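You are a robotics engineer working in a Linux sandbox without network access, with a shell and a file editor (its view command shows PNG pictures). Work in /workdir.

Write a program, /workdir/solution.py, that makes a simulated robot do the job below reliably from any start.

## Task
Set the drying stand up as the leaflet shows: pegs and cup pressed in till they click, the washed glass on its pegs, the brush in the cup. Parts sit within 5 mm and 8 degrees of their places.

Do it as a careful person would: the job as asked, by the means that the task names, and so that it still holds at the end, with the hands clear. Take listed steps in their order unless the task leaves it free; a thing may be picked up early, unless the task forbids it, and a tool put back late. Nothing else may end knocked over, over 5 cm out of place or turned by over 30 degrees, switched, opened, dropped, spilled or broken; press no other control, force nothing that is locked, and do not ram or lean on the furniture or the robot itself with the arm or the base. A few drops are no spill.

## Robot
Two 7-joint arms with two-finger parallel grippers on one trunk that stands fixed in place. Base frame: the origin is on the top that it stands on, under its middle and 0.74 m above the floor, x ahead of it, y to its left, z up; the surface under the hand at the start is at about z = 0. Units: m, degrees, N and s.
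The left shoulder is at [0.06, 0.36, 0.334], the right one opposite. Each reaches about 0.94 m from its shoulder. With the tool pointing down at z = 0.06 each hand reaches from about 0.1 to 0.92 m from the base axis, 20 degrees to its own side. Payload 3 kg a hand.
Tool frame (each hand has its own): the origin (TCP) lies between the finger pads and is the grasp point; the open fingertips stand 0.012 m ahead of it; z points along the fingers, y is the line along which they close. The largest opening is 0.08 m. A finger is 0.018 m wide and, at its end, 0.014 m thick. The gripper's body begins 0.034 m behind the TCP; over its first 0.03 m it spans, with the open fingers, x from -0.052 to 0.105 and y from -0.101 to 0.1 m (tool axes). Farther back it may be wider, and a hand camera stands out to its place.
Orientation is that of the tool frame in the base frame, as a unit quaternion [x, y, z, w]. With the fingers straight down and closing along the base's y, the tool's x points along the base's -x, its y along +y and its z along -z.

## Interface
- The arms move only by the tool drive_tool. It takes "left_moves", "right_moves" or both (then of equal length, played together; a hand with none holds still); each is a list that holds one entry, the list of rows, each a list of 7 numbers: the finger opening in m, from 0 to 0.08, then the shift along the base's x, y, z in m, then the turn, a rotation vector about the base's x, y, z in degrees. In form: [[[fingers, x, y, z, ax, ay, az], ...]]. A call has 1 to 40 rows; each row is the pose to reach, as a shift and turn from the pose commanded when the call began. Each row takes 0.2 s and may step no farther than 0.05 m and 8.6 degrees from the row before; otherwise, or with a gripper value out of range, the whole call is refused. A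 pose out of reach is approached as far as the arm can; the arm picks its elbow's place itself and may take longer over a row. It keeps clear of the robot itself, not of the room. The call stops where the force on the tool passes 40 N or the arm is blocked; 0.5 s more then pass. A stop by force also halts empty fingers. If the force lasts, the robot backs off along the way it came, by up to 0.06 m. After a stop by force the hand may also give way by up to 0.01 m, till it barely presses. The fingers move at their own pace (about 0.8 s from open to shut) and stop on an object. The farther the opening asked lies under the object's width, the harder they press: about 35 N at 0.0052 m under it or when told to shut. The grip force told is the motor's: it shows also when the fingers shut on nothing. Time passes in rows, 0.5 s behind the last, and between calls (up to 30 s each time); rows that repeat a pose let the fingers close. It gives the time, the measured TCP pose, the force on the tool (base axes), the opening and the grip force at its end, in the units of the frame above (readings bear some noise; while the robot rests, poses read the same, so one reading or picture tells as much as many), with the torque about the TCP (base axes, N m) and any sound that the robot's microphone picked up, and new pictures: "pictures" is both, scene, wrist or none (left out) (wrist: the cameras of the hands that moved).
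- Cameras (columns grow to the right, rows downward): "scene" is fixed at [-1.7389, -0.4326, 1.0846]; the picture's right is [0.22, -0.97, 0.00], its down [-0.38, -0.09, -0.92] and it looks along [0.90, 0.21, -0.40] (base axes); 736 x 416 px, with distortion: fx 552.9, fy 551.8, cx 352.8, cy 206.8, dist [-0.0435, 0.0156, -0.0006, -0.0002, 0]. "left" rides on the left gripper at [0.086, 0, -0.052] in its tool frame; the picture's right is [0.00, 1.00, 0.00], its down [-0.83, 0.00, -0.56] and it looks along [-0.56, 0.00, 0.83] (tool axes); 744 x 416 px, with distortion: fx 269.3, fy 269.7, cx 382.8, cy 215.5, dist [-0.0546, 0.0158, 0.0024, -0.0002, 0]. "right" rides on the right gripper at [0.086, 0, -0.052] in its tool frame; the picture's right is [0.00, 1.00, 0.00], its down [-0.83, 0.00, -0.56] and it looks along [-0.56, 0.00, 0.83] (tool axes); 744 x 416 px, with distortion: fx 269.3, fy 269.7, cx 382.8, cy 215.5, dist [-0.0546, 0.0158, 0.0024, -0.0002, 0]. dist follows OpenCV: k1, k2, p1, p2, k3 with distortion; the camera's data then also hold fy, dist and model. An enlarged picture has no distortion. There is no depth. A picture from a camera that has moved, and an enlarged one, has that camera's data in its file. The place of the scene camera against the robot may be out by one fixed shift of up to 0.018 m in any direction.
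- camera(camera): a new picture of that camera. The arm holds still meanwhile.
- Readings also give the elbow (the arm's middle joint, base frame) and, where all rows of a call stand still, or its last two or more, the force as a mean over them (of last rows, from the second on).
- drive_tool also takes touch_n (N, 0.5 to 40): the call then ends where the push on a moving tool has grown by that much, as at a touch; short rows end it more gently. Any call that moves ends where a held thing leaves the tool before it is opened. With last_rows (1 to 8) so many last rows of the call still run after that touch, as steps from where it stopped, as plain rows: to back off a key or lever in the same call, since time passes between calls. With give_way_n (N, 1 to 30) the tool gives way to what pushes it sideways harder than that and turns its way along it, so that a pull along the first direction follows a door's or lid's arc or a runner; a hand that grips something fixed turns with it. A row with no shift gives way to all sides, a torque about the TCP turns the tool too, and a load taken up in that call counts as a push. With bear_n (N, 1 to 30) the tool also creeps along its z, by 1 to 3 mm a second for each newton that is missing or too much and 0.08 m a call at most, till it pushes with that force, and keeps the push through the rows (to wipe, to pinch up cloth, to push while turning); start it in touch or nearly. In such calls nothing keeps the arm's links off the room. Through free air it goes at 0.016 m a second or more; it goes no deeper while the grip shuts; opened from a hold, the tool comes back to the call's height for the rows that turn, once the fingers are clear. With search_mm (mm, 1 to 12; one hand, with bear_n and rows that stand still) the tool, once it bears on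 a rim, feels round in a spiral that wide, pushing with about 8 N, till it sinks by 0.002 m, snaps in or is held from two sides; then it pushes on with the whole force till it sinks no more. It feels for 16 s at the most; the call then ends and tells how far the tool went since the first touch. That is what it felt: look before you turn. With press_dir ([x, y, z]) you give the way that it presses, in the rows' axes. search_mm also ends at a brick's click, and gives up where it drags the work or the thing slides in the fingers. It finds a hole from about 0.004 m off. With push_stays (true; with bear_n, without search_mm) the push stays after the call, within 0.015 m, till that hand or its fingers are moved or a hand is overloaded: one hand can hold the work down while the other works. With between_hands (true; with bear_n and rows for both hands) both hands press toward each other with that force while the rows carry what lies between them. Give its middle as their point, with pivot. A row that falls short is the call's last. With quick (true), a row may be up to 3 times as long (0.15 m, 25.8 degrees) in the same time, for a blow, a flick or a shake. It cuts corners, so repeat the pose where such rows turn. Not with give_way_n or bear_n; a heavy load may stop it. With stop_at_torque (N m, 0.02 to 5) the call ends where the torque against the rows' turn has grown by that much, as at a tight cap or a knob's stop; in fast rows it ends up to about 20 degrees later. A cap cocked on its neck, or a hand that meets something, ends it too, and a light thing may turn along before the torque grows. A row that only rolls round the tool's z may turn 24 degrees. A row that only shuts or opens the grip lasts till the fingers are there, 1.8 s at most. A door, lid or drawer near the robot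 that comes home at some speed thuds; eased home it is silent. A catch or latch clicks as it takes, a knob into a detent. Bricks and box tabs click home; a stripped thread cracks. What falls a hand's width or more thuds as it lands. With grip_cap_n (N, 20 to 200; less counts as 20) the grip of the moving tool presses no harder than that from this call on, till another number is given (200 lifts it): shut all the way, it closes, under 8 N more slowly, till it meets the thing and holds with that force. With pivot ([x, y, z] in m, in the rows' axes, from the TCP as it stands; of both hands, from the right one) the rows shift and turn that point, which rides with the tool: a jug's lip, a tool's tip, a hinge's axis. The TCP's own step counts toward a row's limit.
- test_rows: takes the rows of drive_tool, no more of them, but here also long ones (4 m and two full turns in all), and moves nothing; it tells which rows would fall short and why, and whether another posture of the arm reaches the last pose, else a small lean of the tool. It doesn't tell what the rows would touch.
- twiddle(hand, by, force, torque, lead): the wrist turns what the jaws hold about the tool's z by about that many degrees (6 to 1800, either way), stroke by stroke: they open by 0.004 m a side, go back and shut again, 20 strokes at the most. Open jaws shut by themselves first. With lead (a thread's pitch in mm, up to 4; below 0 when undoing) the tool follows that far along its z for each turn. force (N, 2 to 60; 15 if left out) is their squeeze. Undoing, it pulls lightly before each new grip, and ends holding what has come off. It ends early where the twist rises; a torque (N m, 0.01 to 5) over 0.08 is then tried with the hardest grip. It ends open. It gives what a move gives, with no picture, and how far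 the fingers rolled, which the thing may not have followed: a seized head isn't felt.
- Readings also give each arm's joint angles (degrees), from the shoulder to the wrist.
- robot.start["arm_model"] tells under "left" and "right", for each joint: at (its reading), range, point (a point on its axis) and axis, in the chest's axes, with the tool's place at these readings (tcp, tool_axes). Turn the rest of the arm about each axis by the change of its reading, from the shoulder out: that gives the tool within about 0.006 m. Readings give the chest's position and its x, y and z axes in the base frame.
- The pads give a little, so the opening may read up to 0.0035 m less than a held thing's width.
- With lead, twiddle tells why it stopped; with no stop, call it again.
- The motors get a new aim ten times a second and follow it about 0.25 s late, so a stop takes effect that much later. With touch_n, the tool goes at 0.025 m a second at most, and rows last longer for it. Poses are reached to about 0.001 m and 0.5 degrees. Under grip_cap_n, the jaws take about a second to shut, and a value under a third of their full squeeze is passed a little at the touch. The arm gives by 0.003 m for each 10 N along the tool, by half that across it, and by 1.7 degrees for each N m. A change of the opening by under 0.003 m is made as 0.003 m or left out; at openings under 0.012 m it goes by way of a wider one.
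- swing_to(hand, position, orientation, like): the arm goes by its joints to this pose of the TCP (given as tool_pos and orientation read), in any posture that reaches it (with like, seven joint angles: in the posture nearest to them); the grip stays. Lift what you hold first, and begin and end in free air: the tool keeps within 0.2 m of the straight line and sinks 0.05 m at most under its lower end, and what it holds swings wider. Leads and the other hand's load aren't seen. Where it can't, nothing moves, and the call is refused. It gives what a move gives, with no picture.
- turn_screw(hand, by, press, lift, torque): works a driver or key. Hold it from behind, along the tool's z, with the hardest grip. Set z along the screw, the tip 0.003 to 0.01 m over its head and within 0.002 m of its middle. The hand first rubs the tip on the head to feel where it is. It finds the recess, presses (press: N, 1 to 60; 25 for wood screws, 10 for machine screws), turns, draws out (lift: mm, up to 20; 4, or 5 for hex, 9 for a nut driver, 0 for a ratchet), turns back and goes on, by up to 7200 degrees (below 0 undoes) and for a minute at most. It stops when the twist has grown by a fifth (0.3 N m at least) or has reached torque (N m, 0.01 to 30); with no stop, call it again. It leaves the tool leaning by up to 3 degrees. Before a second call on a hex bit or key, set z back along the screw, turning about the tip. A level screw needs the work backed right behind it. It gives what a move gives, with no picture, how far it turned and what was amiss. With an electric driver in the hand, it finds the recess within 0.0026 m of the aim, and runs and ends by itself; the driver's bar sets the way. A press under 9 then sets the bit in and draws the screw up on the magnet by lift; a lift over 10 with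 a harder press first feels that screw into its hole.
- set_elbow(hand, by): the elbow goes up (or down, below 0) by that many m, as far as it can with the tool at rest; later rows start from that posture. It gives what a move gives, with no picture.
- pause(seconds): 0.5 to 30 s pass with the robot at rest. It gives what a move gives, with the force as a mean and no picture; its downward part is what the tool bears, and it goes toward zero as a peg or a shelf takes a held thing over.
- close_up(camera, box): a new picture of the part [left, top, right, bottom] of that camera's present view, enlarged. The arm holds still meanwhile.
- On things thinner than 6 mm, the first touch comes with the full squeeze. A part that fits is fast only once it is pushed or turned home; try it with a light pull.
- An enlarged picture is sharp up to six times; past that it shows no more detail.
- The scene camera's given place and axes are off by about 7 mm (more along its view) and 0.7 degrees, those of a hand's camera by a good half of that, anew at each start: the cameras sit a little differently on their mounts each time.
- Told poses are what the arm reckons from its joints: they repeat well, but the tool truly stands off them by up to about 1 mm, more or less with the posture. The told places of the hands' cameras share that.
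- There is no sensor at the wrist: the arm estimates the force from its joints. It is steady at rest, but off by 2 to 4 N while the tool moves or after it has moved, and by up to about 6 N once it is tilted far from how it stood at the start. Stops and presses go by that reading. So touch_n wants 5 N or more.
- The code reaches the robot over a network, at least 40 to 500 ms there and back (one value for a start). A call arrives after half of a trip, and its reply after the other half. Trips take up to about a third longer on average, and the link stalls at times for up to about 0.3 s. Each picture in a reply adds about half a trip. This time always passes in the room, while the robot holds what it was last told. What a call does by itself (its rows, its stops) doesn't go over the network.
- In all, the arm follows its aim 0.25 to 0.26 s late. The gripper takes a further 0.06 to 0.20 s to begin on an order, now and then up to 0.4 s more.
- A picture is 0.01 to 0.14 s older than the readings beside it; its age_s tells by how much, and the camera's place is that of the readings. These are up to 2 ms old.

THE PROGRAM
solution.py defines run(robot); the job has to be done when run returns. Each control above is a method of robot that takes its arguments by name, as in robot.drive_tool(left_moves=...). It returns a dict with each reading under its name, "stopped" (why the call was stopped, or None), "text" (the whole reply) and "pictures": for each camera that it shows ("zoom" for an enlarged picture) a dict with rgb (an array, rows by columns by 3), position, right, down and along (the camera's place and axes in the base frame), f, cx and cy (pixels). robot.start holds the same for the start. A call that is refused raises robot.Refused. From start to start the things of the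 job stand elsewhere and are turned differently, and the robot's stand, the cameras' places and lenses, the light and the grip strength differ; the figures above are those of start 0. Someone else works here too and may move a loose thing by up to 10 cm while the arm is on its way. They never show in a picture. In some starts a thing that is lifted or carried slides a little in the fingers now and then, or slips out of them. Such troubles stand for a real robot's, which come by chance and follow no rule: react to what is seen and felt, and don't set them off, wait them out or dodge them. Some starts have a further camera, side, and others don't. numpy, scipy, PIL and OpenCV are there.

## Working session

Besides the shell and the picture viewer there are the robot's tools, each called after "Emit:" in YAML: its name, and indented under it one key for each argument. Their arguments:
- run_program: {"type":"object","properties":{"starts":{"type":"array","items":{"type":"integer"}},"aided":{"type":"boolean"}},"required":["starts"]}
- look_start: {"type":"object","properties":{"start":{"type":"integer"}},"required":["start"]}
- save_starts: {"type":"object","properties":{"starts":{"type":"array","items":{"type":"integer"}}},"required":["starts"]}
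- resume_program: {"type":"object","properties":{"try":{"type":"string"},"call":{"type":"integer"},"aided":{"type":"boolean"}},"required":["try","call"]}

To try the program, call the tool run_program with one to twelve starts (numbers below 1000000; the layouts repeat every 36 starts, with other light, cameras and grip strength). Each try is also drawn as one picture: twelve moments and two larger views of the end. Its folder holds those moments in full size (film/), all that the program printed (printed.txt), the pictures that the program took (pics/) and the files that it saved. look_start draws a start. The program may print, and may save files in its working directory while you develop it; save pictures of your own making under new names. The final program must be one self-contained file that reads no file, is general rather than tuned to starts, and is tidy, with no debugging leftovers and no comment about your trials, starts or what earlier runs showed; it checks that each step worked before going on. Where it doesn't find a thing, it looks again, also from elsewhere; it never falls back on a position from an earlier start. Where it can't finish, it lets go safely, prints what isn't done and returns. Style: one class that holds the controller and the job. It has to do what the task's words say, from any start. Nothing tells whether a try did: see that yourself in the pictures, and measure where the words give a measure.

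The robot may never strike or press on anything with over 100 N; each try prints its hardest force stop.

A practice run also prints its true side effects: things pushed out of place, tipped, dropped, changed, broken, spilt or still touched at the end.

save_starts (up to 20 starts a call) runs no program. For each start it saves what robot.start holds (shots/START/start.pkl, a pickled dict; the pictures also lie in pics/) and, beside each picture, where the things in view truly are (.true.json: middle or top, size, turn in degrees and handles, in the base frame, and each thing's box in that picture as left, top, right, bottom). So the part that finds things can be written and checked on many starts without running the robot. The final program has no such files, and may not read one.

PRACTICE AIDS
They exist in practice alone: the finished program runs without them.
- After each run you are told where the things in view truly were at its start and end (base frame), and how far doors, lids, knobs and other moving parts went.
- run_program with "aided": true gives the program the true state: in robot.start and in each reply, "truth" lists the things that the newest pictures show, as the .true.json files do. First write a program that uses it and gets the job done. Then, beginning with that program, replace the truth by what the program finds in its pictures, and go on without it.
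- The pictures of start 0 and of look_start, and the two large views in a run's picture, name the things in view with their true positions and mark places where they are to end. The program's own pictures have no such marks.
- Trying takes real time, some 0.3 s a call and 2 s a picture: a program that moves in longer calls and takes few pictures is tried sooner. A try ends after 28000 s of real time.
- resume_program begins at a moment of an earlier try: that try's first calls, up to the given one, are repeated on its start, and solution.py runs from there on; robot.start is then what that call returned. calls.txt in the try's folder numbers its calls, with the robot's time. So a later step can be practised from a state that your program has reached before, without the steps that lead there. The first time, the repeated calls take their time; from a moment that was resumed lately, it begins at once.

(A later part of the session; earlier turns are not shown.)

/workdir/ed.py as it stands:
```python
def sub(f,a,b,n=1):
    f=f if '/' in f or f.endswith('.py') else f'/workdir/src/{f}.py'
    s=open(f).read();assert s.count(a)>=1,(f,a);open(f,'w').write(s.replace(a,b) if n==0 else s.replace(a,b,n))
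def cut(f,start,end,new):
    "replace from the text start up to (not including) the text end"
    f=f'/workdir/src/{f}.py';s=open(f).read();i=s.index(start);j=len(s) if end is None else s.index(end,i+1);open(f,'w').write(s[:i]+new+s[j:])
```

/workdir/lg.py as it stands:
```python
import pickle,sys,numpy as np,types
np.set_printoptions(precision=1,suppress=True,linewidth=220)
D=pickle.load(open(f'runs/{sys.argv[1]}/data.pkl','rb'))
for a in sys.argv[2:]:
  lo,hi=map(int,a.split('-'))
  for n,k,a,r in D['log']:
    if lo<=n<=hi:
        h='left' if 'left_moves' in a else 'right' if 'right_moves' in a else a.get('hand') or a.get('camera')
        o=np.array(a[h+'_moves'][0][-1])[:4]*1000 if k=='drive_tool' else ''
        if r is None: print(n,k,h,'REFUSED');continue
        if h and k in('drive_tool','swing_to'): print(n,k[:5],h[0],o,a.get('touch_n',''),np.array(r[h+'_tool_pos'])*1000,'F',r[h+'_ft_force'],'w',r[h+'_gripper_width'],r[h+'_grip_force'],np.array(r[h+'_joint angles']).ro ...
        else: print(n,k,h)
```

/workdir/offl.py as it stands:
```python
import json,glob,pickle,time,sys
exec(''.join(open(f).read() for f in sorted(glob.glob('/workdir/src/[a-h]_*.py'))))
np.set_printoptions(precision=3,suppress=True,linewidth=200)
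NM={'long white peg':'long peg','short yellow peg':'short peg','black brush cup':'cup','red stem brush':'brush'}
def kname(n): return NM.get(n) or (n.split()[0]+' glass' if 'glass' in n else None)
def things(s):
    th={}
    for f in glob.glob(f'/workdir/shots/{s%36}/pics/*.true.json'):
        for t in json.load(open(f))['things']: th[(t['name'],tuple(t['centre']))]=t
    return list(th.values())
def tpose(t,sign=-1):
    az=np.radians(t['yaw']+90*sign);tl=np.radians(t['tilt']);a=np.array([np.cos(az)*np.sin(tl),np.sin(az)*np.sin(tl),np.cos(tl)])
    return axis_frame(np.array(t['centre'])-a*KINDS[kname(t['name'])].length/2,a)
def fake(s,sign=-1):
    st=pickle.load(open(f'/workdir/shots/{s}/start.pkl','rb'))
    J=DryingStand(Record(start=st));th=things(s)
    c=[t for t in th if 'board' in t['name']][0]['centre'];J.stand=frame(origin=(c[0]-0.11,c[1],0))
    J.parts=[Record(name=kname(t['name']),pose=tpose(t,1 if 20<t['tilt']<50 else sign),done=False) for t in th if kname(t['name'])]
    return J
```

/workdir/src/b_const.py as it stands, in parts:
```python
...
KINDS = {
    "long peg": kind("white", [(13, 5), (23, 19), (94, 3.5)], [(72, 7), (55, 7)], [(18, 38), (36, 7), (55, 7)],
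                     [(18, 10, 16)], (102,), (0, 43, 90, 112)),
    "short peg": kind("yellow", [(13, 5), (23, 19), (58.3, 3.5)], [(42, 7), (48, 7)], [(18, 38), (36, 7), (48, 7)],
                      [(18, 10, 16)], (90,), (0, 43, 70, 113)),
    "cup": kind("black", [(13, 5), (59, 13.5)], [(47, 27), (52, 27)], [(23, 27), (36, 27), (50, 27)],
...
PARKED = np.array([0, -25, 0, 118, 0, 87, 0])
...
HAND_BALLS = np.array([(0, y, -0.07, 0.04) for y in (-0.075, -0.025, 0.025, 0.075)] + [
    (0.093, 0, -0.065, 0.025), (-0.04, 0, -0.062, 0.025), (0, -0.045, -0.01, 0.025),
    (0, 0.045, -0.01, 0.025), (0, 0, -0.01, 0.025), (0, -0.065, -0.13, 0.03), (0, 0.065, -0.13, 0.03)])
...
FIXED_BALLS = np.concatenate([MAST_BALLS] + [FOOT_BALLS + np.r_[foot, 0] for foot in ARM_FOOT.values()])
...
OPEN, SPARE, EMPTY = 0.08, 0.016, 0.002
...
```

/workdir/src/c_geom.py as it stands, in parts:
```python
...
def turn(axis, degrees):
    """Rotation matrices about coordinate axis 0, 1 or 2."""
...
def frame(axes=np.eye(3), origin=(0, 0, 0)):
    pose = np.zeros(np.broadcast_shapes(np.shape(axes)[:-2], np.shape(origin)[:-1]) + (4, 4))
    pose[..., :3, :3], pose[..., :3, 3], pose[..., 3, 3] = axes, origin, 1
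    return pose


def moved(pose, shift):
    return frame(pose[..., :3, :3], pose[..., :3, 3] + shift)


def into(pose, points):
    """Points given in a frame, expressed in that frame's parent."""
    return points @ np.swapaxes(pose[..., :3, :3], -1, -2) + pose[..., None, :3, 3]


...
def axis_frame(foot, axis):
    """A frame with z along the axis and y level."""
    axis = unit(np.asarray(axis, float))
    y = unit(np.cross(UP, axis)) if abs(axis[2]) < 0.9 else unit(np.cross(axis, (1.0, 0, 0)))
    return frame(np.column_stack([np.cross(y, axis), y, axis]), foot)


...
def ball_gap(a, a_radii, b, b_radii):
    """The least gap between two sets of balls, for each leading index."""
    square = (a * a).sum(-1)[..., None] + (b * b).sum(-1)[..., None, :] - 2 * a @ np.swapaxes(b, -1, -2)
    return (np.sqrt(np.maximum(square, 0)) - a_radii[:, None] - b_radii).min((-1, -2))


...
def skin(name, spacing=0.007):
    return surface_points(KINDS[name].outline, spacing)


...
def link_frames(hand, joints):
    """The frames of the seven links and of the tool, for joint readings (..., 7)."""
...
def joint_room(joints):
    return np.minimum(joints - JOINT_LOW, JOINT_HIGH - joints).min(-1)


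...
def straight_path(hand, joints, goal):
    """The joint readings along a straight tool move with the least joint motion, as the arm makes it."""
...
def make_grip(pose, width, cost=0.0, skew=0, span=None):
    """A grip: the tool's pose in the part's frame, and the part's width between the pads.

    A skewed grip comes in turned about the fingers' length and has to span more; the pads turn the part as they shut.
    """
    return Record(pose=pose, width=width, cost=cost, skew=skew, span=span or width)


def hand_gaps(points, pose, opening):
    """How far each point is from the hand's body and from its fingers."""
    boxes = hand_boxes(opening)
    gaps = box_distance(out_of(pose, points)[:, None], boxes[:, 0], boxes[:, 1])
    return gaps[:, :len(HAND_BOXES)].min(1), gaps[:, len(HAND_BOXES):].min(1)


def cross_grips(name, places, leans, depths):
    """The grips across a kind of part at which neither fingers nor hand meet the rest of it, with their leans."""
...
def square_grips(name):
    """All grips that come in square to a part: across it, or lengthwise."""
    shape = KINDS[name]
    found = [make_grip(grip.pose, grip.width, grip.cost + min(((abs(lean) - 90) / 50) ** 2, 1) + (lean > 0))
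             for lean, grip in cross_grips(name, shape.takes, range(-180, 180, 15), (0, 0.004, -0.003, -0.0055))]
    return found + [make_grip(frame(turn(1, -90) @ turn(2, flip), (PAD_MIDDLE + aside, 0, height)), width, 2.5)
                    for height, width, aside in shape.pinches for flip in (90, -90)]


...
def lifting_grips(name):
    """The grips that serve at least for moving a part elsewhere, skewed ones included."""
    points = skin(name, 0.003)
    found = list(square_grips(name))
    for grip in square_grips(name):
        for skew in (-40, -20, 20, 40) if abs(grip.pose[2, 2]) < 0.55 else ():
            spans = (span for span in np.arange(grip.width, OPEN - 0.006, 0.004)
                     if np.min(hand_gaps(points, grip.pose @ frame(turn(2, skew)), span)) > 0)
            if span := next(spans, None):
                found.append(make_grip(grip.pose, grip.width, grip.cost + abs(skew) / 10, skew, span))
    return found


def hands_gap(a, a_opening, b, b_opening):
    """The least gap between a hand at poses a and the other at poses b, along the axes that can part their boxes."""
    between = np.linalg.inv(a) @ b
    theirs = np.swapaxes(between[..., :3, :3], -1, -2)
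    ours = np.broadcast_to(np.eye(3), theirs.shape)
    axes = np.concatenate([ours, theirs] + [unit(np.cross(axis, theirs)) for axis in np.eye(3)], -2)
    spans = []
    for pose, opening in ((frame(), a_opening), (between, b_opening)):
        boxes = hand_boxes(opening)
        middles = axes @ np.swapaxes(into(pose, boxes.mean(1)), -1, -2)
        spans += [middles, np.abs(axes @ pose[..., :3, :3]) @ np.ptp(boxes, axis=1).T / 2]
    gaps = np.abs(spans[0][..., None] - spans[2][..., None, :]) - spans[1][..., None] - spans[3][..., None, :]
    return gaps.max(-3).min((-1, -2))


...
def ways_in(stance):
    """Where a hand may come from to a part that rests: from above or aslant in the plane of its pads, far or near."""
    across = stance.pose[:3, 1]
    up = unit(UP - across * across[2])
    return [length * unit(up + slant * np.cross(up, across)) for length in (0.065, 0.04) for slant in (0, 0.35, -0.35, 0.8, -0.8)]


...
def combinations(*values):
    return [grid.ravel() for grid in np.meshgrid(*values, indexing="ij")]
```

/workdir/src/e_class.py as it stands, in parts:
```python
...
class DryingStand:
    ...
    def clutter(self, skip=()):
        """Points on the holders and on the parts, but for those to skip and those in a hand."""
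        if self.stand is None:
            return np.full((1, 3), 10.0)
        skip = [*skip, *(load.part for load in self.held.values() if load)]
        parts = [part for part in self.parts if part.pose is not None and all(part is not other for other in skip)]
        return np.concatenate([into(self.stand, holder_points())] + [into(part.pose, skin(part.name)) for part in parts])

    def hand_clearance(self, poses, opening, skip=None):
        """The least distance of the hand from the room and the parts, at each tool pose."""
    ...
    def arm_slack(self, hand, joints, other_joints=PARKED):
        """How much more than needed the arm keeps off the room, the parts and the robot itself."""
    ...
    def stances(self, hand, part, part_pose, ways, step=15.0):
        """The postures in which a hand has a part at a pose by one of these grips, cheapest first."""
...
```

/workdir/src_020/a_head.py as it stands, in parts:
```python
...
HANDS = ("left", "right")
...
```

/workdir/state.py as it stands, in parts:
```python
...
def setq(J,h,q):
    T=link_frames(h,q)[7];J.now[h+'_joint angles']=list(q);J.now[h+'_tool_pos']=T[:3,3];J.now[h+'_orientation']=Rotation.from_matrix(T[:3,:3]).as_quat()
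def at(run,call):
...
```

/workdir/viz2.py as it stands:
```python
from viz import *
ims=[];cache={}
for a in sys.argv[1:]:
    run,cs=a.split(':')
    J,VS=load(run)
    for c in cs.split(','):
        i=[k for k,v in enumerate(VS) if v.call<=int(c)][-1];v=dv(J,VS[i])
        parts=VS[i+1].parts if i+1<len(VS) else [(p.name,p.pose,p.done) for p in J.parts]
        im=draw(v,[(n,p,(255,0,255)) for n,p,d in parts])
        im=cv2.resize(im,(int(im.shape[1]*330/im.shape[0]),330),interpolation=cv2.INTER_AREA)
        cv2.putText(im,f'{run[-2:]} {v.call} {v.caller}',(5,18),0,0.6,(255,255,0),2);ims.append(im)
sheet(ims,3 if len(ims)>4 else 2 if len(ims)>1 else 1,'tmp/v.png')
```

Emit:
run_program:
  starts: [0,14,20,24,27,30]
  aided: true

```text
start 0: the program ran to its end; ended at 588 s after 336 calls; force stops 0; side effects: none; picture: runs/020_start0/film.png
truly, at the start (base frame, m): green glass downstem middle [0.391, -0.246, 0.057], turned 154.0 degrees; blue glass mouth tube middle [0.443, -0.285, 0.054], turned -130.0 degrees; orange glass bowl middle [0.281, -0.226, 0.035], turned -143.0 degrees; purple glass reducer middle [0.355, -0.181, 0.036], turned 125.0 degrees; pink glass bowl middle [0.322, -0.103, 0.034], turned -130.0 degrees; red stem brush middle [0.225, -0.138, 0.075], turned -90.0 degrees; long white peg middle [0.258, 0.292, 0.024], turned -178.0 degrees; short yellow peg middle [0.158, 0.169, 0.03], turned -96.0 degrees; short yellow peg middle [0.177, 0.066, 0.03], turned -85.0 degrees; short yellow peg middle [0.426, 0.44, 0.019], turned -25.0 degrees; black brush cup middle [0.133, 0.213, 0.013], turned 19.0 degrees; drying stand leaflet middle [0.572, 0.052, 0.144], turned -90.0 degrees; blue work board middle [0.415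, 0.052, 0.021], turned -90.0 degrees; slate drying base middle [0.305, 0.052, 0.021], turned -90.0 degrees
truly, at the end (base frame, m): green glass downstem middle [0.338, 0.128, 0.087], turned 33.0 degrees; blue glass mouth tube middle [0.339, -0.024, 0.084], turned -130.0 degrees; orange glass bowl middle [0.27, 0.128, 0.065], turned -54.0 degrees; purple glass reducer middle [0.271, 0.051, 0.066], turned -114.0 degrees; pink glass bowl middle [0.271, -0.024, 0.064], turned 35.0 degrees; red stem brush middle [0.339, 0.051, 0.099], turned -29.0 degrees; long white peg middle [0.339, -0.023, 0.066], turned 141.0 degrees; long white peg middle [0.339, 0.127, 0.066], turned 53.0 degrees; short yellow peg middle [0.271, -0.023, 0.048], turned 60.0 degrees; short yellow peg middle [0.271, 0.052, 0.048], turned 75.0 degrees; short yellow peg middle [0.271, 0.127, 0.048], turned 45.0 degrees; black brush cup middle [0.339, 0.052, 0.048], turned 18.0 degrees
done 12 setbacks 0

start 14: the program ran to its end; ended at 669 s after 387 calls; force stops 0; side effects: none; picture: runs/020_start14/film.png
truly, at the start (base frame, m): green glass downstem middle [0.562, -0.268, 0.057], turned 95.0 degrees; blue glass mouth tube middle [0.444, -0.346, 0.054], turned 95.0 degrees; orange glass bowl middle [0.519, -0.334, 0.035], turned -104.0 degrees; purple glass reducer middle [0.451, -0.245, 0.036], turned 35.0 degrees; pink glass bowl middle [0.367, -0.159, 0.034], turned 87.0 degrees; red stem brush middle [0.275, -0.188, 0.075], turned -90.0 degrees; long white peg middle [0.47, 0.06, 0.024], turned 56.0 degrees; long white peg middle [0.416, 0.251, 0.024], turned -107.0 degrees; short yellow peg middle [0.219, 0.381, 0.019], turned -171.0 degrees;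 short yellow peg middle [0.466, 0.385, 0.024], turned -180.0 degrees; short yellow peg middle [0.437, 0.498, 0.019], turned 61.0 degrees; black brush cup middle [0.463, 0.119, 0.024], turned -117.0 degrees; drying stand leaflet middle [0.622, 0.002, 0.144], turned -90.0 degrees; blue work board middle [0.465, 0.002, 0.021], turned -90.0 degrees; slate drying base middle [0.355, 0.002, 0.021], turned -90.0 degrees
truly, at the end (base frame, m): green glass downstem middle [0.389, 0.077, 0.087], turned 66.0 degrees; blue glass mouth tube middle [0.388, -0.073, 0.084], turned -175.0 degrees; orange glass bowl middle [0.321, 0.077, 0.065], turned -151.0 degrees; purple glass reducer middle [0.32, 0.002, 0.066], turned -24.0 degrees; pink glass bowl middle [0.321, -0.072, 0.064], turned -108.0 degrees; red stem brush middle [0.389, 0.002, 0.099], turned -60.0 degrees; long white peg middle [0.389, -0.073, 0.066], turned -16.0 degrees; long white peg middle [0.389, 0.077, 0.066], turned 60.0 degrees; short yellow peg middle [0.321, -0.073, 0.048], turned -44.0 degrees; short yellow peg middle [0.321, 0.077, 0.048], turned -46.0 degrees; short yellow peg middle [0.321, 0.002, 0.048], turned -54.0 degrees; black brush cup middle [0.389, 0.002, 0.048], turned 16.0 degrees
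done 12 setbacks 2

start 20: the program ran to its end; ended at 673 s after 393 calls; force stops 0; side effects: none; picture: runs/020_start20/film.png
truly, at the start (base frame, m): green glass downstem middle [0.43, -0.267, 0.057], turned 115.0 degrees; blue glass mouth tube middle [0.437, -0.369, 0.054], turned 42.0 degrees; orange glass bowl middle [0.209, -0.385, 0.035], turned 149.0 degrees; purple glass reducer middle [0.299, -0.378, 0.036], turned 82.0 degrees; pink glass bowl middle [0.35, -0.425, 0.034], turned 150.0 degrees; red stem brush middle [0.275, -0.288, 0.075], turned -90.0 degrees; long white peg middle [0.378, 0.274, 0.017], turned 59.0 degrees; long white peg middle [0.486, 0.169, 0.024], turned 169.0 degrees; short yellow peg middle [0.414, 0.187, 0.03], turned 59.0 degrees; short yellow peg middle [0.181, 0.109, 0.019], turned -104.0 degrees; short yellow peg middle [0.187, -0.042, 0.019], turned 148.0 degrees; black brush cup middle [0.435, 0.25, 0.024], turned -26.0 degrees; drying stand leaflet middle [0.622, -0.098, 0.144], turned -90.0 degrees; blue work board middle [0.465, -0.098, 0.021], turned -90.0 degrees; slate drying base middle [0.355, -0.098, 0.021], turned -90.0 degrees
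truly, at the end (base frame, m): green glass downstem middle [0.388, -0.022, 0.087], turned 100.0 degrees; blue glass mouth tube middle [0.389, -0.173, 0.084], turned 71.0 degrees; orange glass bowl middle [0.32, -0.023, 0.065], turned -139.0 degrees; purple glass reducer middle [0.32, -0.098, 0.066], turned -158.0 degrees; pink glass bowl middle [0.32, -0.173, 0.064], turned -179.0 degrees; red stem brush middle [0.387, -0.097, 0.099], turned -46.0 degrees; long white peg middle [0.388, -0.173, 0.066], turned 175.0 degrees; long white peg middle [0.388, -0.023, 0.066], turned -1.0 degrees; short yellow peg middle [0.32, -0.023, 0.048], turned 29.0 degrees; short yellow peg middle [0.32, -0.098, 0.048], turned 82.0 degrees; short yellow peg middle [0.32, -0.173, 0.048], turned -134.0 degrees; black brush cup middle [0.388, -0.098, 0.048], turned -28.0 degrees
done 12 setbacks 4

start 24: the program ran to its end; ended at 703 s after 388 calls; force stops 0; side effects: none; picture: runs/020_start24/film.png
truly, at the start (base frame, m): green glass downstem middle [0.398, -0.21, 0.057], turned -141.0 degrees; blue glass mouth tube middle [0.253, -0.287, 0.054], turned 71.0 degrees; orange glass bowl middle [0.364, -0.461, 0.014], turned -14.0 degrees; purple glass reducer middle [0.332, -0.295, 0.036], turned 88.0 degrees; pink glass bowl middle [0.195, -0.455, 0.013], turned 1.0 degrees; red stem brush middle [0.225, -0.238, 0.075], turned -90.0 degrees; long white peg middle [0.302, 0.194, 0.024], turned 12.0 degrees; long white peg middle [0.368, 0.263, 0.024], turned -148.0 degrees; short yellow peg middle [0.168, 0.171, 0.03], turned 163.0 degrees; short yellow peg middle [0.256, 0.315, 0.03], turned 148.0 degrees; short yellow peg middle [0.415, 0.163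, 0.03], turned -28.0 degrees; black brush cup middle [0.178, 0.08, 0.024], turned 102.0 degrees; drying stand leaflet middle [0.572, -0.048, 0.144], turned -90.0 degrees; blue work board middle [0.415, -0.048, 0.021], turned -90.0 degrees; slate drying base middle [0.305, -0.048, 0.021], turned -90.0 degrees
truly, at the end (base frame, m): green glass downstem middle [0.338, 0.028, 0.087], turned -95.0 degrees; blue glass mouth tube middle [0.34, -0.123, 0.084], turned 157.0 degrees; orange glass bowl middle [0.27, 0.026, 0.066], turned 112.0 degrees; purple glass reducer middle [0.271, -0.048, 0.066], turned 156.0 degrees; pink glass bowl middle [0.271, -0.122, 0.063], turned -69.0 degrees; red stem brush middle [0.339, -0.048, 0.099], turned -45.0 degrees; long white peg middle [0.339, -0.123, 0.066], turned 69.0 degrees; long white peg middle [0.338, 0.027, 0.066], turned 147.0 degrees; short yellow peg middle [0.271, -0.048, 0.047], turned 74.0 degrees; short yellow peg middle [0.271, 0.026, 0.048], turned 174.0 degrees; short yellow peg middle [0.271, -0.123, 0.048], turned 90.0 degrees; black brush cup middle [0.339, -0.048, 0.048], turned 139.0 degrees
done 12 setbacks 3

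start 27: the program ran to its end; ended at 627 s after 350 calls; force stops 0; side effects: none; picture: runs/020_start27/film.png
truly, at the start (base frame, m): green glass downstem middle [0.324, -0.264, 0.057], turned 47.0 degrees; blue glass mouth tube middle [0.356, -0.334, 0.054], turned -41.0 degrees; orange glass bowl middle [0.153, -0.165, 0.014], turned 99.0 degrees; purple glass reducer middle [0.484, -0.35, 0.036], turned -92.0 degrees; pink glass bowl middle [0.427, -0.268, 0.034], turned -145.0 degrees; red stem brush middle [0.275, -0.188, 0.075], turned -90.0 degrees; long white peg middle [0.286, 0.276, 0.024], turned 130.0 degrees; long white peg middle [0.46, 0.423, 0.013], turned 110.0 degrees; short yellow peg middle [0.355, 0.337, 0.035], turned 31.0 degrees; short yellow peg middle [0.224, 0.205, 0.03], turned 175.0 degrees; short yellow peg middle [0.115, -0.002, 0.014], turned 85.0 degrees; black brush cup middle [0.184, 0.272, 0.017], turned 86.0 degrees; drying stand leaflet middle [0.622, 0.002, 0.144], turned -90.0 degrees; blue work board middle [0.465, 0.002, 0.021], turned -90.0 degrees; slate drying base middle [0.355, 0.002, 0.021], turned -90.0 degrees
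truly, at the end (base frame, m): green glass downstem middle [0.388, 0.077, 0.087], turned 52.0 degrees; blue glass mouth tube middle [0.389, -0.073, 0.084], turned -11.0 degrees; orange glass bowl middle [0.322, 0.078, 0.065], turned 112.0 degrees; purple glass reducer middle [0.322, 0.002, 0.066], turned 95.0 degrees; pink glass bowl middle [0.321, -0.073, 0.064], turned -174.0 degrees; red stem brush middle [0.388, 0.002, 0.099], turned -61.0 degrees; long white peg middle [0.389, -0.073, 0.066], turned 119.0 degrees; long white peg middle [0.389, 0.077, 0.066], turned -66.0 degrees; short yellow peg middle [0.321, 0.077, 0.048], turned -45.0 degrees; short yellow peg middle [0.321, 0.002, 0.048], turned 137.0 degrees; short yellow peg middle [0.321, -0.073, 0.048], turned 152.0 degrees; black brush cup middle [0.389, 0.002, 0.048], turned 92.0 degrees
done 12 setbacks 4

start 30: the program ran to its end; ended at 880 s after 505 calls; force stops 0; side effects: none; picture: runs/020_start30/film.png
truly, at the start (base frame, m): green glass downstem middle [0.424, -0.159, 0.057], turned -90.0 degrees; blue glass mouth tube middle [0.159, -0.235, 0.012], turned 71.0 degrees; orange glass bowl middle [0.42, -0.319, 0.035], turned 17.0 degrees; purple glass reducer middle [0.333, -0.194, 0.036], turned 123.0 degrees; pink glass bowl middle [0.532, -0.371, 0.028], turned -106.0 degrees; red stem brush middle [0.275, -0.188, 0.075], turned -90.0 degrees; long white peg middle [0.293, 0.173, 0.024], turned 163.0 degrees; long white peg middle [0.46, 0.149, 0.024], turned 36.0 degrees; short yellow peg middle [0.392, 0.233, 0.03], turned 80.0 degrees; short yellow peg middle [0.167, 0.272, 0.014], turned -82.0 degrees; short yellow peg middle [0.351, 0.349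, 0.03], turned -93.0 degrees; black brush cup middle [0.305, 0.372, 0.019], turned -8.0 degrees; drying stand leaflet middle [0.622, 0.002, 0.144], turned -90.0 degrees; blue work board middle [0.465, 0.002, 0.021], turned -90.0 degrees; slate drying base middle [0.355, 0.002, 0.021], turned -90.0 degrees
truly, at the end (base frame, m): green glass downstem middle [0.389, 0.076, 0.087], turned -61.0 degrees; blue glass mouth tube middle [0.389, -0.072, 0.084], turned -157.0 degrees; orange glass bowl middle [0.32, 0.077, 0.065], turned 167.0 degrees; purple glass reducer middle [0.321, 0.002, 0.066], turned -116.0 degrees; pink glass bowl middle [0.321, -0.072, 0.064], turned 29.0 degrees; red stem brush middle [0.388, 0.003, 0.099], turned -60.0 degrees; long white peg middle [0.388, 0.078, 0.066], turned 133.0 degrees; long white peg middle [0.389, -0.072, 0.066], turned 91.0 degrees; short yellow peg middle [0.32, 0.077, 0.047], turned 29.0 degrees; short yellow peg middle [0.321, -0.073, 0.048], turned -106.0 degrees; short yellow peg middle [0.321, 0.002, 0.047], turned -1.0 degrees; black brush cup middle [0.389, 0.003, 0.048], turned -39.0 degrees
done 12 setbacks 13
```

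```bash
cd /workdir; cat > sb.sh <<'E'
for d in "$@"; do echo "== $d"; grep -E "SETBACK|unsure|survey [a-z]|set_down|LIFT|thud|crack" runs/$d/log.txt | sed -E 's/; the commanded.*//; s/ open=.*//' | cut -c1-150; echo "refused $(grep -c REFUSED runs/$d/log.txt)"; done
E
bash sb.sh 020_start{0,14,20,24,27,30}
```

```text
== 020_start0
[98] take right  final=LIFT w=0.027 h=0.025 lean=75 skew=0 cost=7.8
refused 1
== 020_start14
[27]   survey cup:[ 191.9 -321.8   17.6] tilt 15.2/90;
[85]  SETBACK the cup is out of reach
[90]   locate cup unsure [0.4]
[100]   locate cup unsure [0.38]
[205] take left P final=LIFT w=0.01 h=0.018 lean=90 skew=0 cost=3.8
[213] set_down 
[317]  SETBACK the right hand did not get hold of the orange glass
refused 0
== 020_start20
[30]   locate long peg unsure [0.37]
[217]  SETBACK things round the short peg are not where they seemed
[297] take left  final=LIFT w=0.0145 h=0.045 lean=-15 skew=0 cost=3.7
[307]  SETBACK the left arm does not follow its route
[308] take left  final=LIFT w=0.0145 h=0.045 lean=-15 skew=0 cost=4.2
[315]  SETBACK the left arm does not follow its route
[316] take left  final=LIFT w=0.0145 h=0.045 lean=-15 skew=0 cost=4.3
[334]  SETBACK the left arm does not follow its route
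[335] take right  final=LIFT w=0.0145 h=0.044 lean=60 skew=0 cost=4.7
refused 20
== 020_start24
[190]  SETBACK the short peg has left the left hand
[294]  SETBACK the orange glass has slid in the right hand
[326]  SETBACK the left hand fell short: stopped in row 5 (left hand): the held thing left the tool
refused 1
== 020_start27
   [277] swing right [] [ 483.9 -350.7  169. ] F [-1.4, -0.9, 0.8] w 0.0 29.9 heard: thud | stopped (right hand): the held thing left the tool
[277]  SETBACK the right arm was stopped: stopped (right hand): the held thing left the tool
[294]  SETBACK the purple glass has slid in the right hand
[300]  SETBACK the purple glass has moved in the right hand
[319]  SETBACK the purple glass has slid in the left hand
refused 1
== 020_start30
[131]  SETBACK the short peg is not seen in the left hand
[138]  SETBACK the short peg is not seen in the left hand
[145]  SETBACK the short peg is not seen in the left hand
[148]  SETBACK the short peg is not seen in the left hand
[149] set_down 
[226] take right  final=LIFT w=0.038 h=0.015 lean=-120 skew=20 cost=6.0
[232]  SETBACK the right hand did not get hold of the short peg
[241] take left  final=LIFT w=0.038 h=0.015 lean=-120 skew=20 cost=7.7
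[249] set_down 
[310]  SETBACK the blue glass is out of reach
[319]  SETBACK the blue glass is out of reach
[326]  SETBACK the blue glass is out of reach
[334]  SETBACK the blue glass is out of reach
[341]  SETBACK the blue glass is out of reach
[349]  SETBACK the blue glass is out of reach
[356]  SETBACK the blue glass is out of reach
[363]  SETBACK the blue glass is out of reach
[370] take left  final=LIFT w=0.022 h=0.020 lean=-105 skew=-20 cost=8.3
[380] set_down 
refused 2
```

```bash
cd /workdir; sed -n '/===== cup/,/] put/p' runs/020_start14/log.txt | cut -c1-170 | head -14; sed -n '/===== orange/,/] put/p' runs/020_start14/log.txt | cut -c1-170 | head -9; python lg.py 020_start14 314-317; grep -n -B7 -A1 "\[131\]  SETB" runs/020_start30/log.txt | cut -c1-170;  python lg.py 020_start30 229-232; python viz2.py 020_start14:27,107,313 020_start30:131,138,363
```

```text
[85] step ===== cup 1 cpu 30 real 241
[85] doubt cup
[85]  SETBACK the cup is out of reach
[86] survey 
[90]   locate cup unsure [0.4]
[100]   locate cup unsure [0.38]
[126]   survey 
[126] take left  final=False w=0.027 h=0.023 lean=90 skew=0 cost=4.3 open=0.043 shift=[-0. -0. 65.] at [489.1 105.7  24.9]
[130] close_on left e0.75 err [0.4 0.2 0.4] tilt 90.2/90
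[134] hand_over 
[137]   check_load left e0.98 err [ 0.4  0.1 -0.4] tilt 35.2/36 foot [-23.    0.2   6. ] axis [57.3 -0.1  0.3]
[141] close_on right e0.71 err [ 0.2  0.1 -0.4] tilt 35.2/36
[146] put right cost 0.3
[308] step ===== orange glass 3 cpu 108 real 847
[308] take right  final=True w=0.0145 h=0.043 lean=0 skew=0 cost=0.2 open=0.030 shift=[-0.  0. 65.] at [ 518.3 -334.8   11. ]
[312] close_on right e0.64 err [ 0.5 -0.1 -0. ] tilt 0.0/0
[316] doubt orange glass
[317]  SETBACK the right hand did not get hold of the orange glass
[318] survey 
[324]   survey 
[324] take right  final=True w=0.0145 h=0.043 lean=0 skew=0 cost=0.1 open=0.030 shift=[-0.  0. 65.] at [ 585.6 -314.6   11. ]
[328] close_on right e0.72 err [ 0.3 -0.9 -0.1] tilt 0.0/0
314 drive r [ 30.5   0.2  -0.2 -65. ] 7 [ 519.8 -334.1   54.3] F [0.4, 0.7, -1.0] w 0.0305 0.1 [ -3  19   5 144  -5  17 -53] 
315 drive r [0. 0. 0. 0.]  [ 519.7 -334.    54.1] F [0.3, 0.7, -1.0] w 0.0 2.5 [ -3  19   5 144  -5  17 -53] 
316 drive r [30.5  0.   0.   0. ]  [ 519.7 -334.    54. ] F [0.3, 0.8, -1.1] w 0.03 0.0 [ -3  19   5 144  -5  17 -53] 
317 drive r [30.5 -0.2 -0.1 65. ]  [ 519.  -334.4  119. ] F [0.8, 0.6, -1.1] w 0.03 0.0 [ -4   9   7 145  -3  26 -55] 
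36-[114]   check_load right e0.80 err [-0.1 -0.3 -0.8] tilt 0.2/1 foot [-12.5  -0.2  49.4] axis [ 14.7  -0.2 -55.4]
37-   [116] drive right [30, 4] [389.1   3.2  69.7] F [-1.9, -0.1, 2.2] w 0.0265 26.4 the right tool went since the first touch: [-0.0005, -0.0004, -0.0118] | heard: snap
38-[119]   sits True e0.69 apart 0.4 err [ 0.6 -0.1 -0.5] tilt 0.4/0
39-[119] step ===== short peg 3 cpu 48 real 359
40-[119] take left  final=True w=0.007 h=0.044 lean=60 skew=0 cost=4.8 open=0.023 shift=[ 0.  0. 65.] at [363.4 238.1  30.1]
41-[123] close_on left e0.93 err [-0.5  0.5 -0.7] tilt 89.6/90
42-[127] put left cost 1.6
43:[131]  SETBACK the short peg is not seen in the left hand
44-[132] put left cost 2.0
229 camera right
230 drive r [58.  -0.9  0.2  0.2]  [176.9 265.7  89.4] F [0.1, -0.4, 1.3] w 0.0585 0.0 [ 54  36  25 111  -6  31 -96] 
231 drive r [ 58.    1.    7.8 -65. ] 7 [177.8 273.1  28.5] F [-0.5, -0.5, 1.0] w 0.0585 0.0 [ 56  45  22 108 -10  26 -94] 
232 drive r [58.  -0.7 -6.7 60.5]  [177.6 266.5  88.8] F [-0.9, 0.3, -0.2] w 0.0585 0.1 [ 53  37  26 111  -8  30 -95] 
```

View /workdir/tmp/v.png

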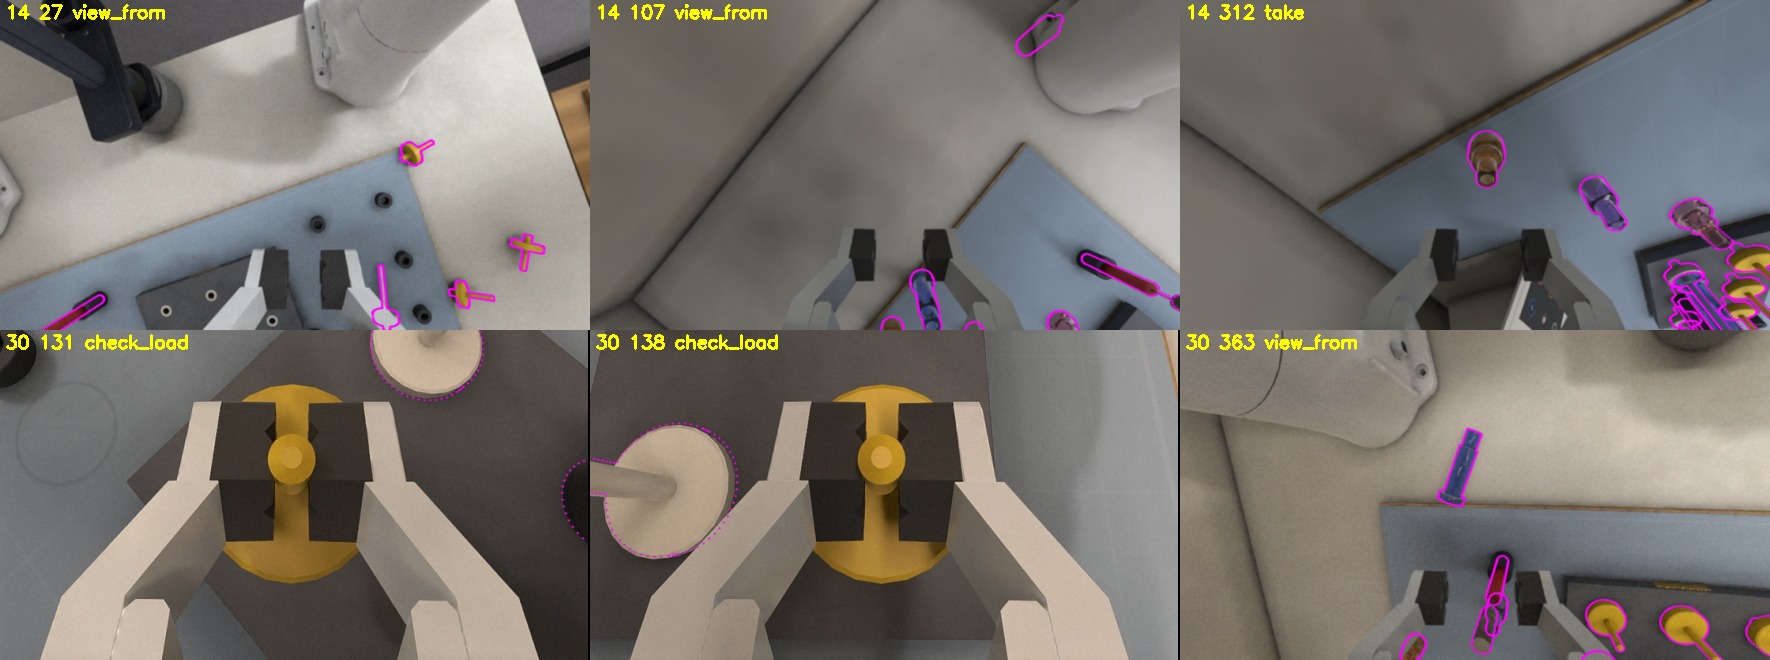

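```bash
cd /workdir; cat > t_n.py <<'E'
from state import *
import offl
np.set_printoptions(precision=3)
J,v=at(sys.argv[1],int(sys.argv[2]));name=sys.argv[3]
for h in HANDS: setq(J,h,PARKED)
part=[p for p in J.parts if p.name==name and not p.done][0];print(part.pose)
for hand in HANDS:
    ways=lifting_grips(name);step=10
    which, rolls = combinations(np.arange(len(ways), dtype=int), np.arange(0, 360, step))
    entries = np.array([way.pose @ frame(turn(2, way.skew)) for way in ways]).reshape(-1, 4, 4)
    poses = axis_frame(part.pose[:3, 3], part.pose[:3, 2]) @ frame(turn(2, rolls)) @ entries[which]
    u = (np.abs(poses[:, 2, 1]) < 0.6) & (poses[:, 2, 2] < -0.3);which,poses=which[u],poses[u]
    g=ball_gap(into(poses, HAND_BALLS[:, :3]), HAND_BALLS[:, 3], FIXED_BALLS[:, :3], FIXED_BALLS[:, 3])
    print(hand,len(ways),len(poses),'foot ok',(g>0.012).sum(),(g>0.006).sum())
    st=J.stances(hand,part,part.pose,ways,10);print('  stances',len(st),[round(s.cost,1) for s in st[:8]])
    things=J.clutter([part]);why=[]
    for stance in st[:40]:
        points = into(stance.part_pose, skin(part.name, 0.005));w=''
        for shift in ways_in(stance):
            steps = np.linspace(0, 1, 14)[:, None, None] * shift
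            passing = np.min(hand_gaps((points - steps).reshape(-1, 3), stance.pose, stance.opening))
            path=straight_path(hand,stance.joints,moved(stance.pose,shift))
            w+='p' if passing<=0.001 else 'n' if path is None else 'j' if joint_room(path).min()<3 else 's' if np.abs(np.diff(path,axis=0)).max()>9 else 'a' if J.arm_slack(hand,path).min()<-0.004 else 'h' if J.hand_clearance(link_frames(hand,path)[:,7],stance.opening,part).min()<0.0005 else 'O'
        why.append(w)
    print('  ',*why)
E
python t_n.py 020_start30 319 'blue glass'
```

```text
[[ 0.065 -0.365 -0.929  0.201]
 [-0.03  -0.931  0.363 -0.25 ]
 [-0.997  0.004 -0.071  0.015]
 [ 0.     0.     0.     1.   ]]
left 537 4390 foot ok 687 959
  stances 0 []
  
right 537 4390 foot ok 687 959
  stances 3 [np.float64(10.6), np.float64(11.3), np.float64(11.9)]
   nnnpnnpnpj nnnpnnnnpn npnpnnpnpj
```

```bash
cd /workdir; cat > p.py <<'E'
from ed import *
cut('c_geom','''    """The grips that serve at least for moving''','def hands_gap','''    """The grips that serve at least for moving a part elsewhere: anywhere along it, and skewed ones too."""
    shape, points = KINDS[name], skin(name, 0.003)
    places = [(height, 2 * high[0]) for low, high in zip(*shape.sections) if high[0] > 0.003
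              for height in np.linspace(low[1], high[1], int((high[1] - low[1]) / 0.014) + 3)[1:-1]]
    found = list(square_grips(name))
    for place in places:
        for lean, grip in cross_grips(name, [place], range(-180, 180, 15), (0, -0.003, -0.0055)):
            for skew in (0, -15, 15, -30, 30, -45, 45) if 40 < abs(lean) < 140 else (0,):
                spans = (span for span in np.arange(grip.width, OPEN - 0.006, 0.004) if not skew
                         or np.min(hand_gaps(skin(name, 0.004), grip.pose @ frame(turn(2, skew)), span)) > 0)
                if span := next(spans, None):
                    cost = grip.cost + 1 + abs(skew) / 10 + abs(place[0] - shape.core) / 0.02
                    found.append(make_grip(grip.pose, grip.width, cost, skew, span))
    return found


''')
sub('c_geom','shape, points = KINDS[name], skin(name, 0.003)\n    places','shape = KINDS[name]\n    places')
E
python p.py; cat > t_o.py <<'E'
from offl import *
for n in KINDS:
    t=time.time();g=lifting_grips(n);print(n,len(g),round(time.time()-t,1),end='; ')
E
python t_o.py; time python t_n.py 020_start30 319 'blue glass'
```

```text
long peg 1660 3.0; short peg 967 1.6; cup 1467 2.2; brush 2383 4.2; green glass 1873 3.9; blue glass 1587 4.1; orange glass 948 1.3; purple glass 997 1.5; pink glass 672 1.1; [[ 0.065 -0.365 -0.929  0.201]
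 [-0.03  -0.931  0.363 -0.25 ]
 [-0.997  0.004 -0.071  0.015]
 [ 0.     0.     0.     1.   ]]
left 1587 12886 foot ok 2459 3226
  stances 22 [np.float64(9.2), np.float64(9.4), np.float64(9.4), np.float64(9.5), np.float64(9.7), np.float64(9.8), np.float64(9.9), np.float64(10.1)]
   OOaOaOOaOa OaOaOOaOap OaOaOOaOaO OOaOaOOaOa OaOaaOaOaa OOOaaOOOaa OaOaOOaOaO OaOahOaOah OaOaOOaOaO OOahaOOaha OOaaaOOOaa OOOaaOOOaa hOhhahhhha hhhhahhhha OOaOaOOaOa OaOaOOaOaO ahahaahaha OaOahOaOah ahahaahaha OhapaOhapa OhapaOhapa OhapaOhapp
right 1587 12886 foot ok 2459 3226
  stances 27 [np.float64(10.6), np.float64(10.7), np.float64(10.8), np.float64(10.9), np.float64(11.1), np.float64(11.1), np.float64(11.2), np.float64(11.4)]
   OaOaOOaOap OaOaOOaOaO OOaOjOOaOa OaOajOaOaa OOOajOOOaa OOaOjOOaOa OaOaOOaOaO OaOaOOaOaO OOaaaOOOaa OjajaOOaha OajajOaOah pppppppppp OOOaaOOOaa pppppppppp hOhhahhhha hhhhahhhha OaOaOOaOaO nnnpnnsnpn nsnsnnnnsn pppppppppp OaOahOaOaO nnnsnnnnhj nnnsnnnnsn OhapjOhapa nnnsnnnnsn OhjpjOhapa OhjpaOhapp
real	0m13.517s
user	0m13.370s
sys	0m0.336s
```

```bash
cd /workdir; f(){ grep -B$3 "\[$2\]  SETB" runs/$1/log.txt | cut -c1-150; echo; }; f 020_start24 190 3; python lg.py 020_start24 188-190;  f 020_start24 294 5; f 020_start24 326 3; python lg.py 020_start24 324-326; f 020_start27 277 4; python lg.py 020_start27 275-277; sed -n '/^\[277\]  SETB/,/===== pink/p' runs/020_start27/log.txt | cut -c1-150; python t_g.py | sed -n '/^short/,$p'
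```

```text
[181] take left  final=False w=0.038 h=0.018 lean=-90 skew=0 cost=3.8 open=0.054 shift=[-7.5  3.9 64.4] at [427.6 189.6  29.8]
[186] close_on left e0.94 err [ 0.3  0.1 -0.3] tilt 89.7/90
   [190] drive left [] [411.6 177.1  99.9] F [-0.2, -0.1, 0.0] w 0.0 24.8 the held thing left the tool
[190]  SETBACK the short peg has left the left hand

188 drive l [ 54.    6.8  -4.2 -64.8] 7 [419.1 172.9  35.4] F [0.7, -0.9, -0.7] w 0.0542 0.2 [ 22  19   0 156 -21  -3 -74] 
189 drive l [0. 0. 0. 0.]  [419.9 173.   35.4] F [-0.4, 0.5, -1.4] w 0.0363 34.4 [ 23  19   0 156 -21  -3 -74] 
190 drive l [ 0.  -7.6  4.3 64.7]  [411.6 177.1  99.9] F [-0.2, -0.1, 0.0] w 0.0 24.8 [  4   4  22 161  -6   8 -86] stopped in row 6 (left hand): the held thing left the tool; the commanded pose is now the measured one
[281]   sits True e0.89 apart 1.2 err [-0.3  0.1 -0.4] tilt 0.9/0
[281] step ===== orange glass 3 cpu 83 real 796
[281] take right  final=False w=0.03 h=0.010 lean=-90 skew=0 cost=3.7 open=0.046 shift=[ 0.  0. 40.] at [ 368.8 -436.5   14.5]
[286] close_on right e0.59 err [-0.4  0.9  1.5] tilt 87.1/90
[290] hand_over 
[294]  SETBACK the orange glass has slid in the right hand

[318] take left  final=True w=0.015 h=0.043 lean=0 skew=0 cost=0.6 open=0.031 shift=[ 0. -0. 65.] at [ 332.  -294.6   11. ]
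[322] close_on left e0.78 err [-0.5 -0.3 -0.1] tilt 0.1/0
   [326] drive left [] [ 331.8 -295.   107.3] F [-0.4, 0.3, -1.4] w 0.0082 0.1 the held thing left the tool
[326]  SETBACK the left hand fell short: stopped in row 5 (left hand): the held thing left the tool; the commanded pose is now the measured one

324 drive l [ 31.   -0.6   0.3 -65.2] 7 [ 330.4 -295.    53.3] F [-0.3, 0.2, -0.2] w 0.03 0.0 [ 56  50  14  86 -15  45 -44] 
325 drive l [0. 0. 0. 0.]  [ 331.2 -295.    53.3] F [-0.8, 0.1, -0.6] w 0.014 18.7 [ 56  50  14  86 -15  45 -44] 
326 drive l [ 0.   0.3 -0.3 65.6]  [ 331.8 -295.   107.3] F [-0.4, 0.3, -1.4] w 0.0082 0.1 [ 55  45  16  87 -14  50 -45] stopped in row 5 (left hand): the held thing left the tool; the commanded pose is now the measured one
[268] take right  final=True w=0.015 h=0.043 lean=0 skew=0 cost=0.2 open=0.031 shift=[ 0. -0. 65.] at [ 483.  -350.1   11. ]
[272] close_on right e0.65 err [-0.2 -0.6 -0.1] tilt 0.0/0
[276] put right cost 1.1
   [277] swing right [] [ 483.9 -350.7  169. ] F [-1.4, -0.9, 0.8] w 0.0 29.9 heard: thud | stopped (right hand): the held thing left the tool
[277]  SETBACK the right arm was stopped: stopped (right hand): the held thing left the tool; the commanded pose is now the measured one

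275 drive r [0. 0. 0. 0.]  [ 483.8 -350.5   54.2] F [0.0, -0.5, 1.6] w 0.0147 20.2 [ 10  16  -7 151   8  13 -49] 
276 drive r [ 0.   0.  -0.1 64.7]  [ 483.8 -350.7  118.9] F [-2.0, -1.5, -1.1] w 0.0147 19.9 [ 12   4 -11 152   1  24 -44] 
277 swing r   [ 483.9 -350.7  169. ] F [-1.4, -0.9, 0.8] w 0.0 29.9 [ 12  -4 -11 152  -2  32 -42] stopped (right hand): the held thing left the tool; the commanded pose is now the measured one
[277]  SETBACK the right arm was stopped: stopped (right hand): the held thing left the tool; the commanded pose is now the measured one
[278] doubt purple glass
[278] survey 
[284]   survey 
[284] take right  final=False w=0.025 h=0.014 lean=-90 skew=0 cost=8.0 open=0.041 shift=[ 1.7 -8.3 64.4] at [ 495.4 -381.2   12. ]
[287] close_on right e0.63 err [-1.6 -0.6  1.5] tilt 86.2/90
[291] hand_over 
[294]  SETBACK the purple glass has slid in the right hand
[295] hand_over 
[297]   check_load right e0.84 err [ 3.7  0.5 -0.1] tilt 75.1/68 foot [14.3  0.1  5.1] axis [-55.8  -0.   13. ]
[300]  SETBACK the purple glass has moved in the right hand
[301] hand_over 
[306]   check_load right e0.83 err [ 4.  -0.3 -0.3] tilt 74.8/68 foot [14.5  0.2  5.3] axis [-55.8  -0.   12.9]
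[309] close_on left e0.65 err [-1.7 -3.2 -0.6] tilt 74.8/68
[314] put left cost 1.1
[319]  SETBACK the purple glass has slid in the left hand
[320] put left cost 3.7
[322]   check_load left e0.94 err [ 2.   0.7 -1.3] tilt 0.1/3 foot [ 2.7  0.7 38.6] axis [ -6.1  -0.1 -57. ]
[322]   sight [ 0.6  0.  -0.1] axis [-0.1 -0.1]
[324]   check_load left e0.93 err [ 1.2 -0.1 -0.6] tilt 0.1/3 foot [ 2.7  0.5 38.8] axis [ -6.   -0.1 -57. ]
   [326] drive left [5] [320.4   1.6  87.7] F [-1.5, -0.1, 3.5] w 0.0139 18.2 
   [327] drive left [8, 4] [319.    2.4  81.1] F [-1.0, 0.8, 2.6] w 0.0139 18.0 the left tool went since the first touch: [-0.0011, 0.0007, -0.0065] |
[330]   sits True e0.93 apart 0.6 err [-0.6 -0.2  0. ] tilt 0.4/0
[330] step ===== pink glass 5 cpu 99 real 958
short
27 019_start26 187 drive right 3.8 28 1 [  61.   49.   13.   87.  -21.   29. -188.]
11 019_start26 311 drive left 24.7 34 7 [ 39.  50.  36. 106.  18.  52.  52.]
9 019_start26 326 drive right 12.2 34 7 [ 35.  12.   5. 170.  43.  43.  -0.]
11 019_start26 341 drive left 24.1 34 7 [ 41.  49.  34. 106.  20.  53.  51.]
10 019_start26 356 drive right 12.6 34 7 [ 36.  12.   5. 170.  43.  43.  -0.]
12 019_start26 371 drive left 26.0 34 7 [ 41.  49.  34. 106.  20.  53.  51.]
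11 020_start30 231 drive right 4.1 34 0 [ 56.  45.  22. 108. -10.  26. -94.]
```

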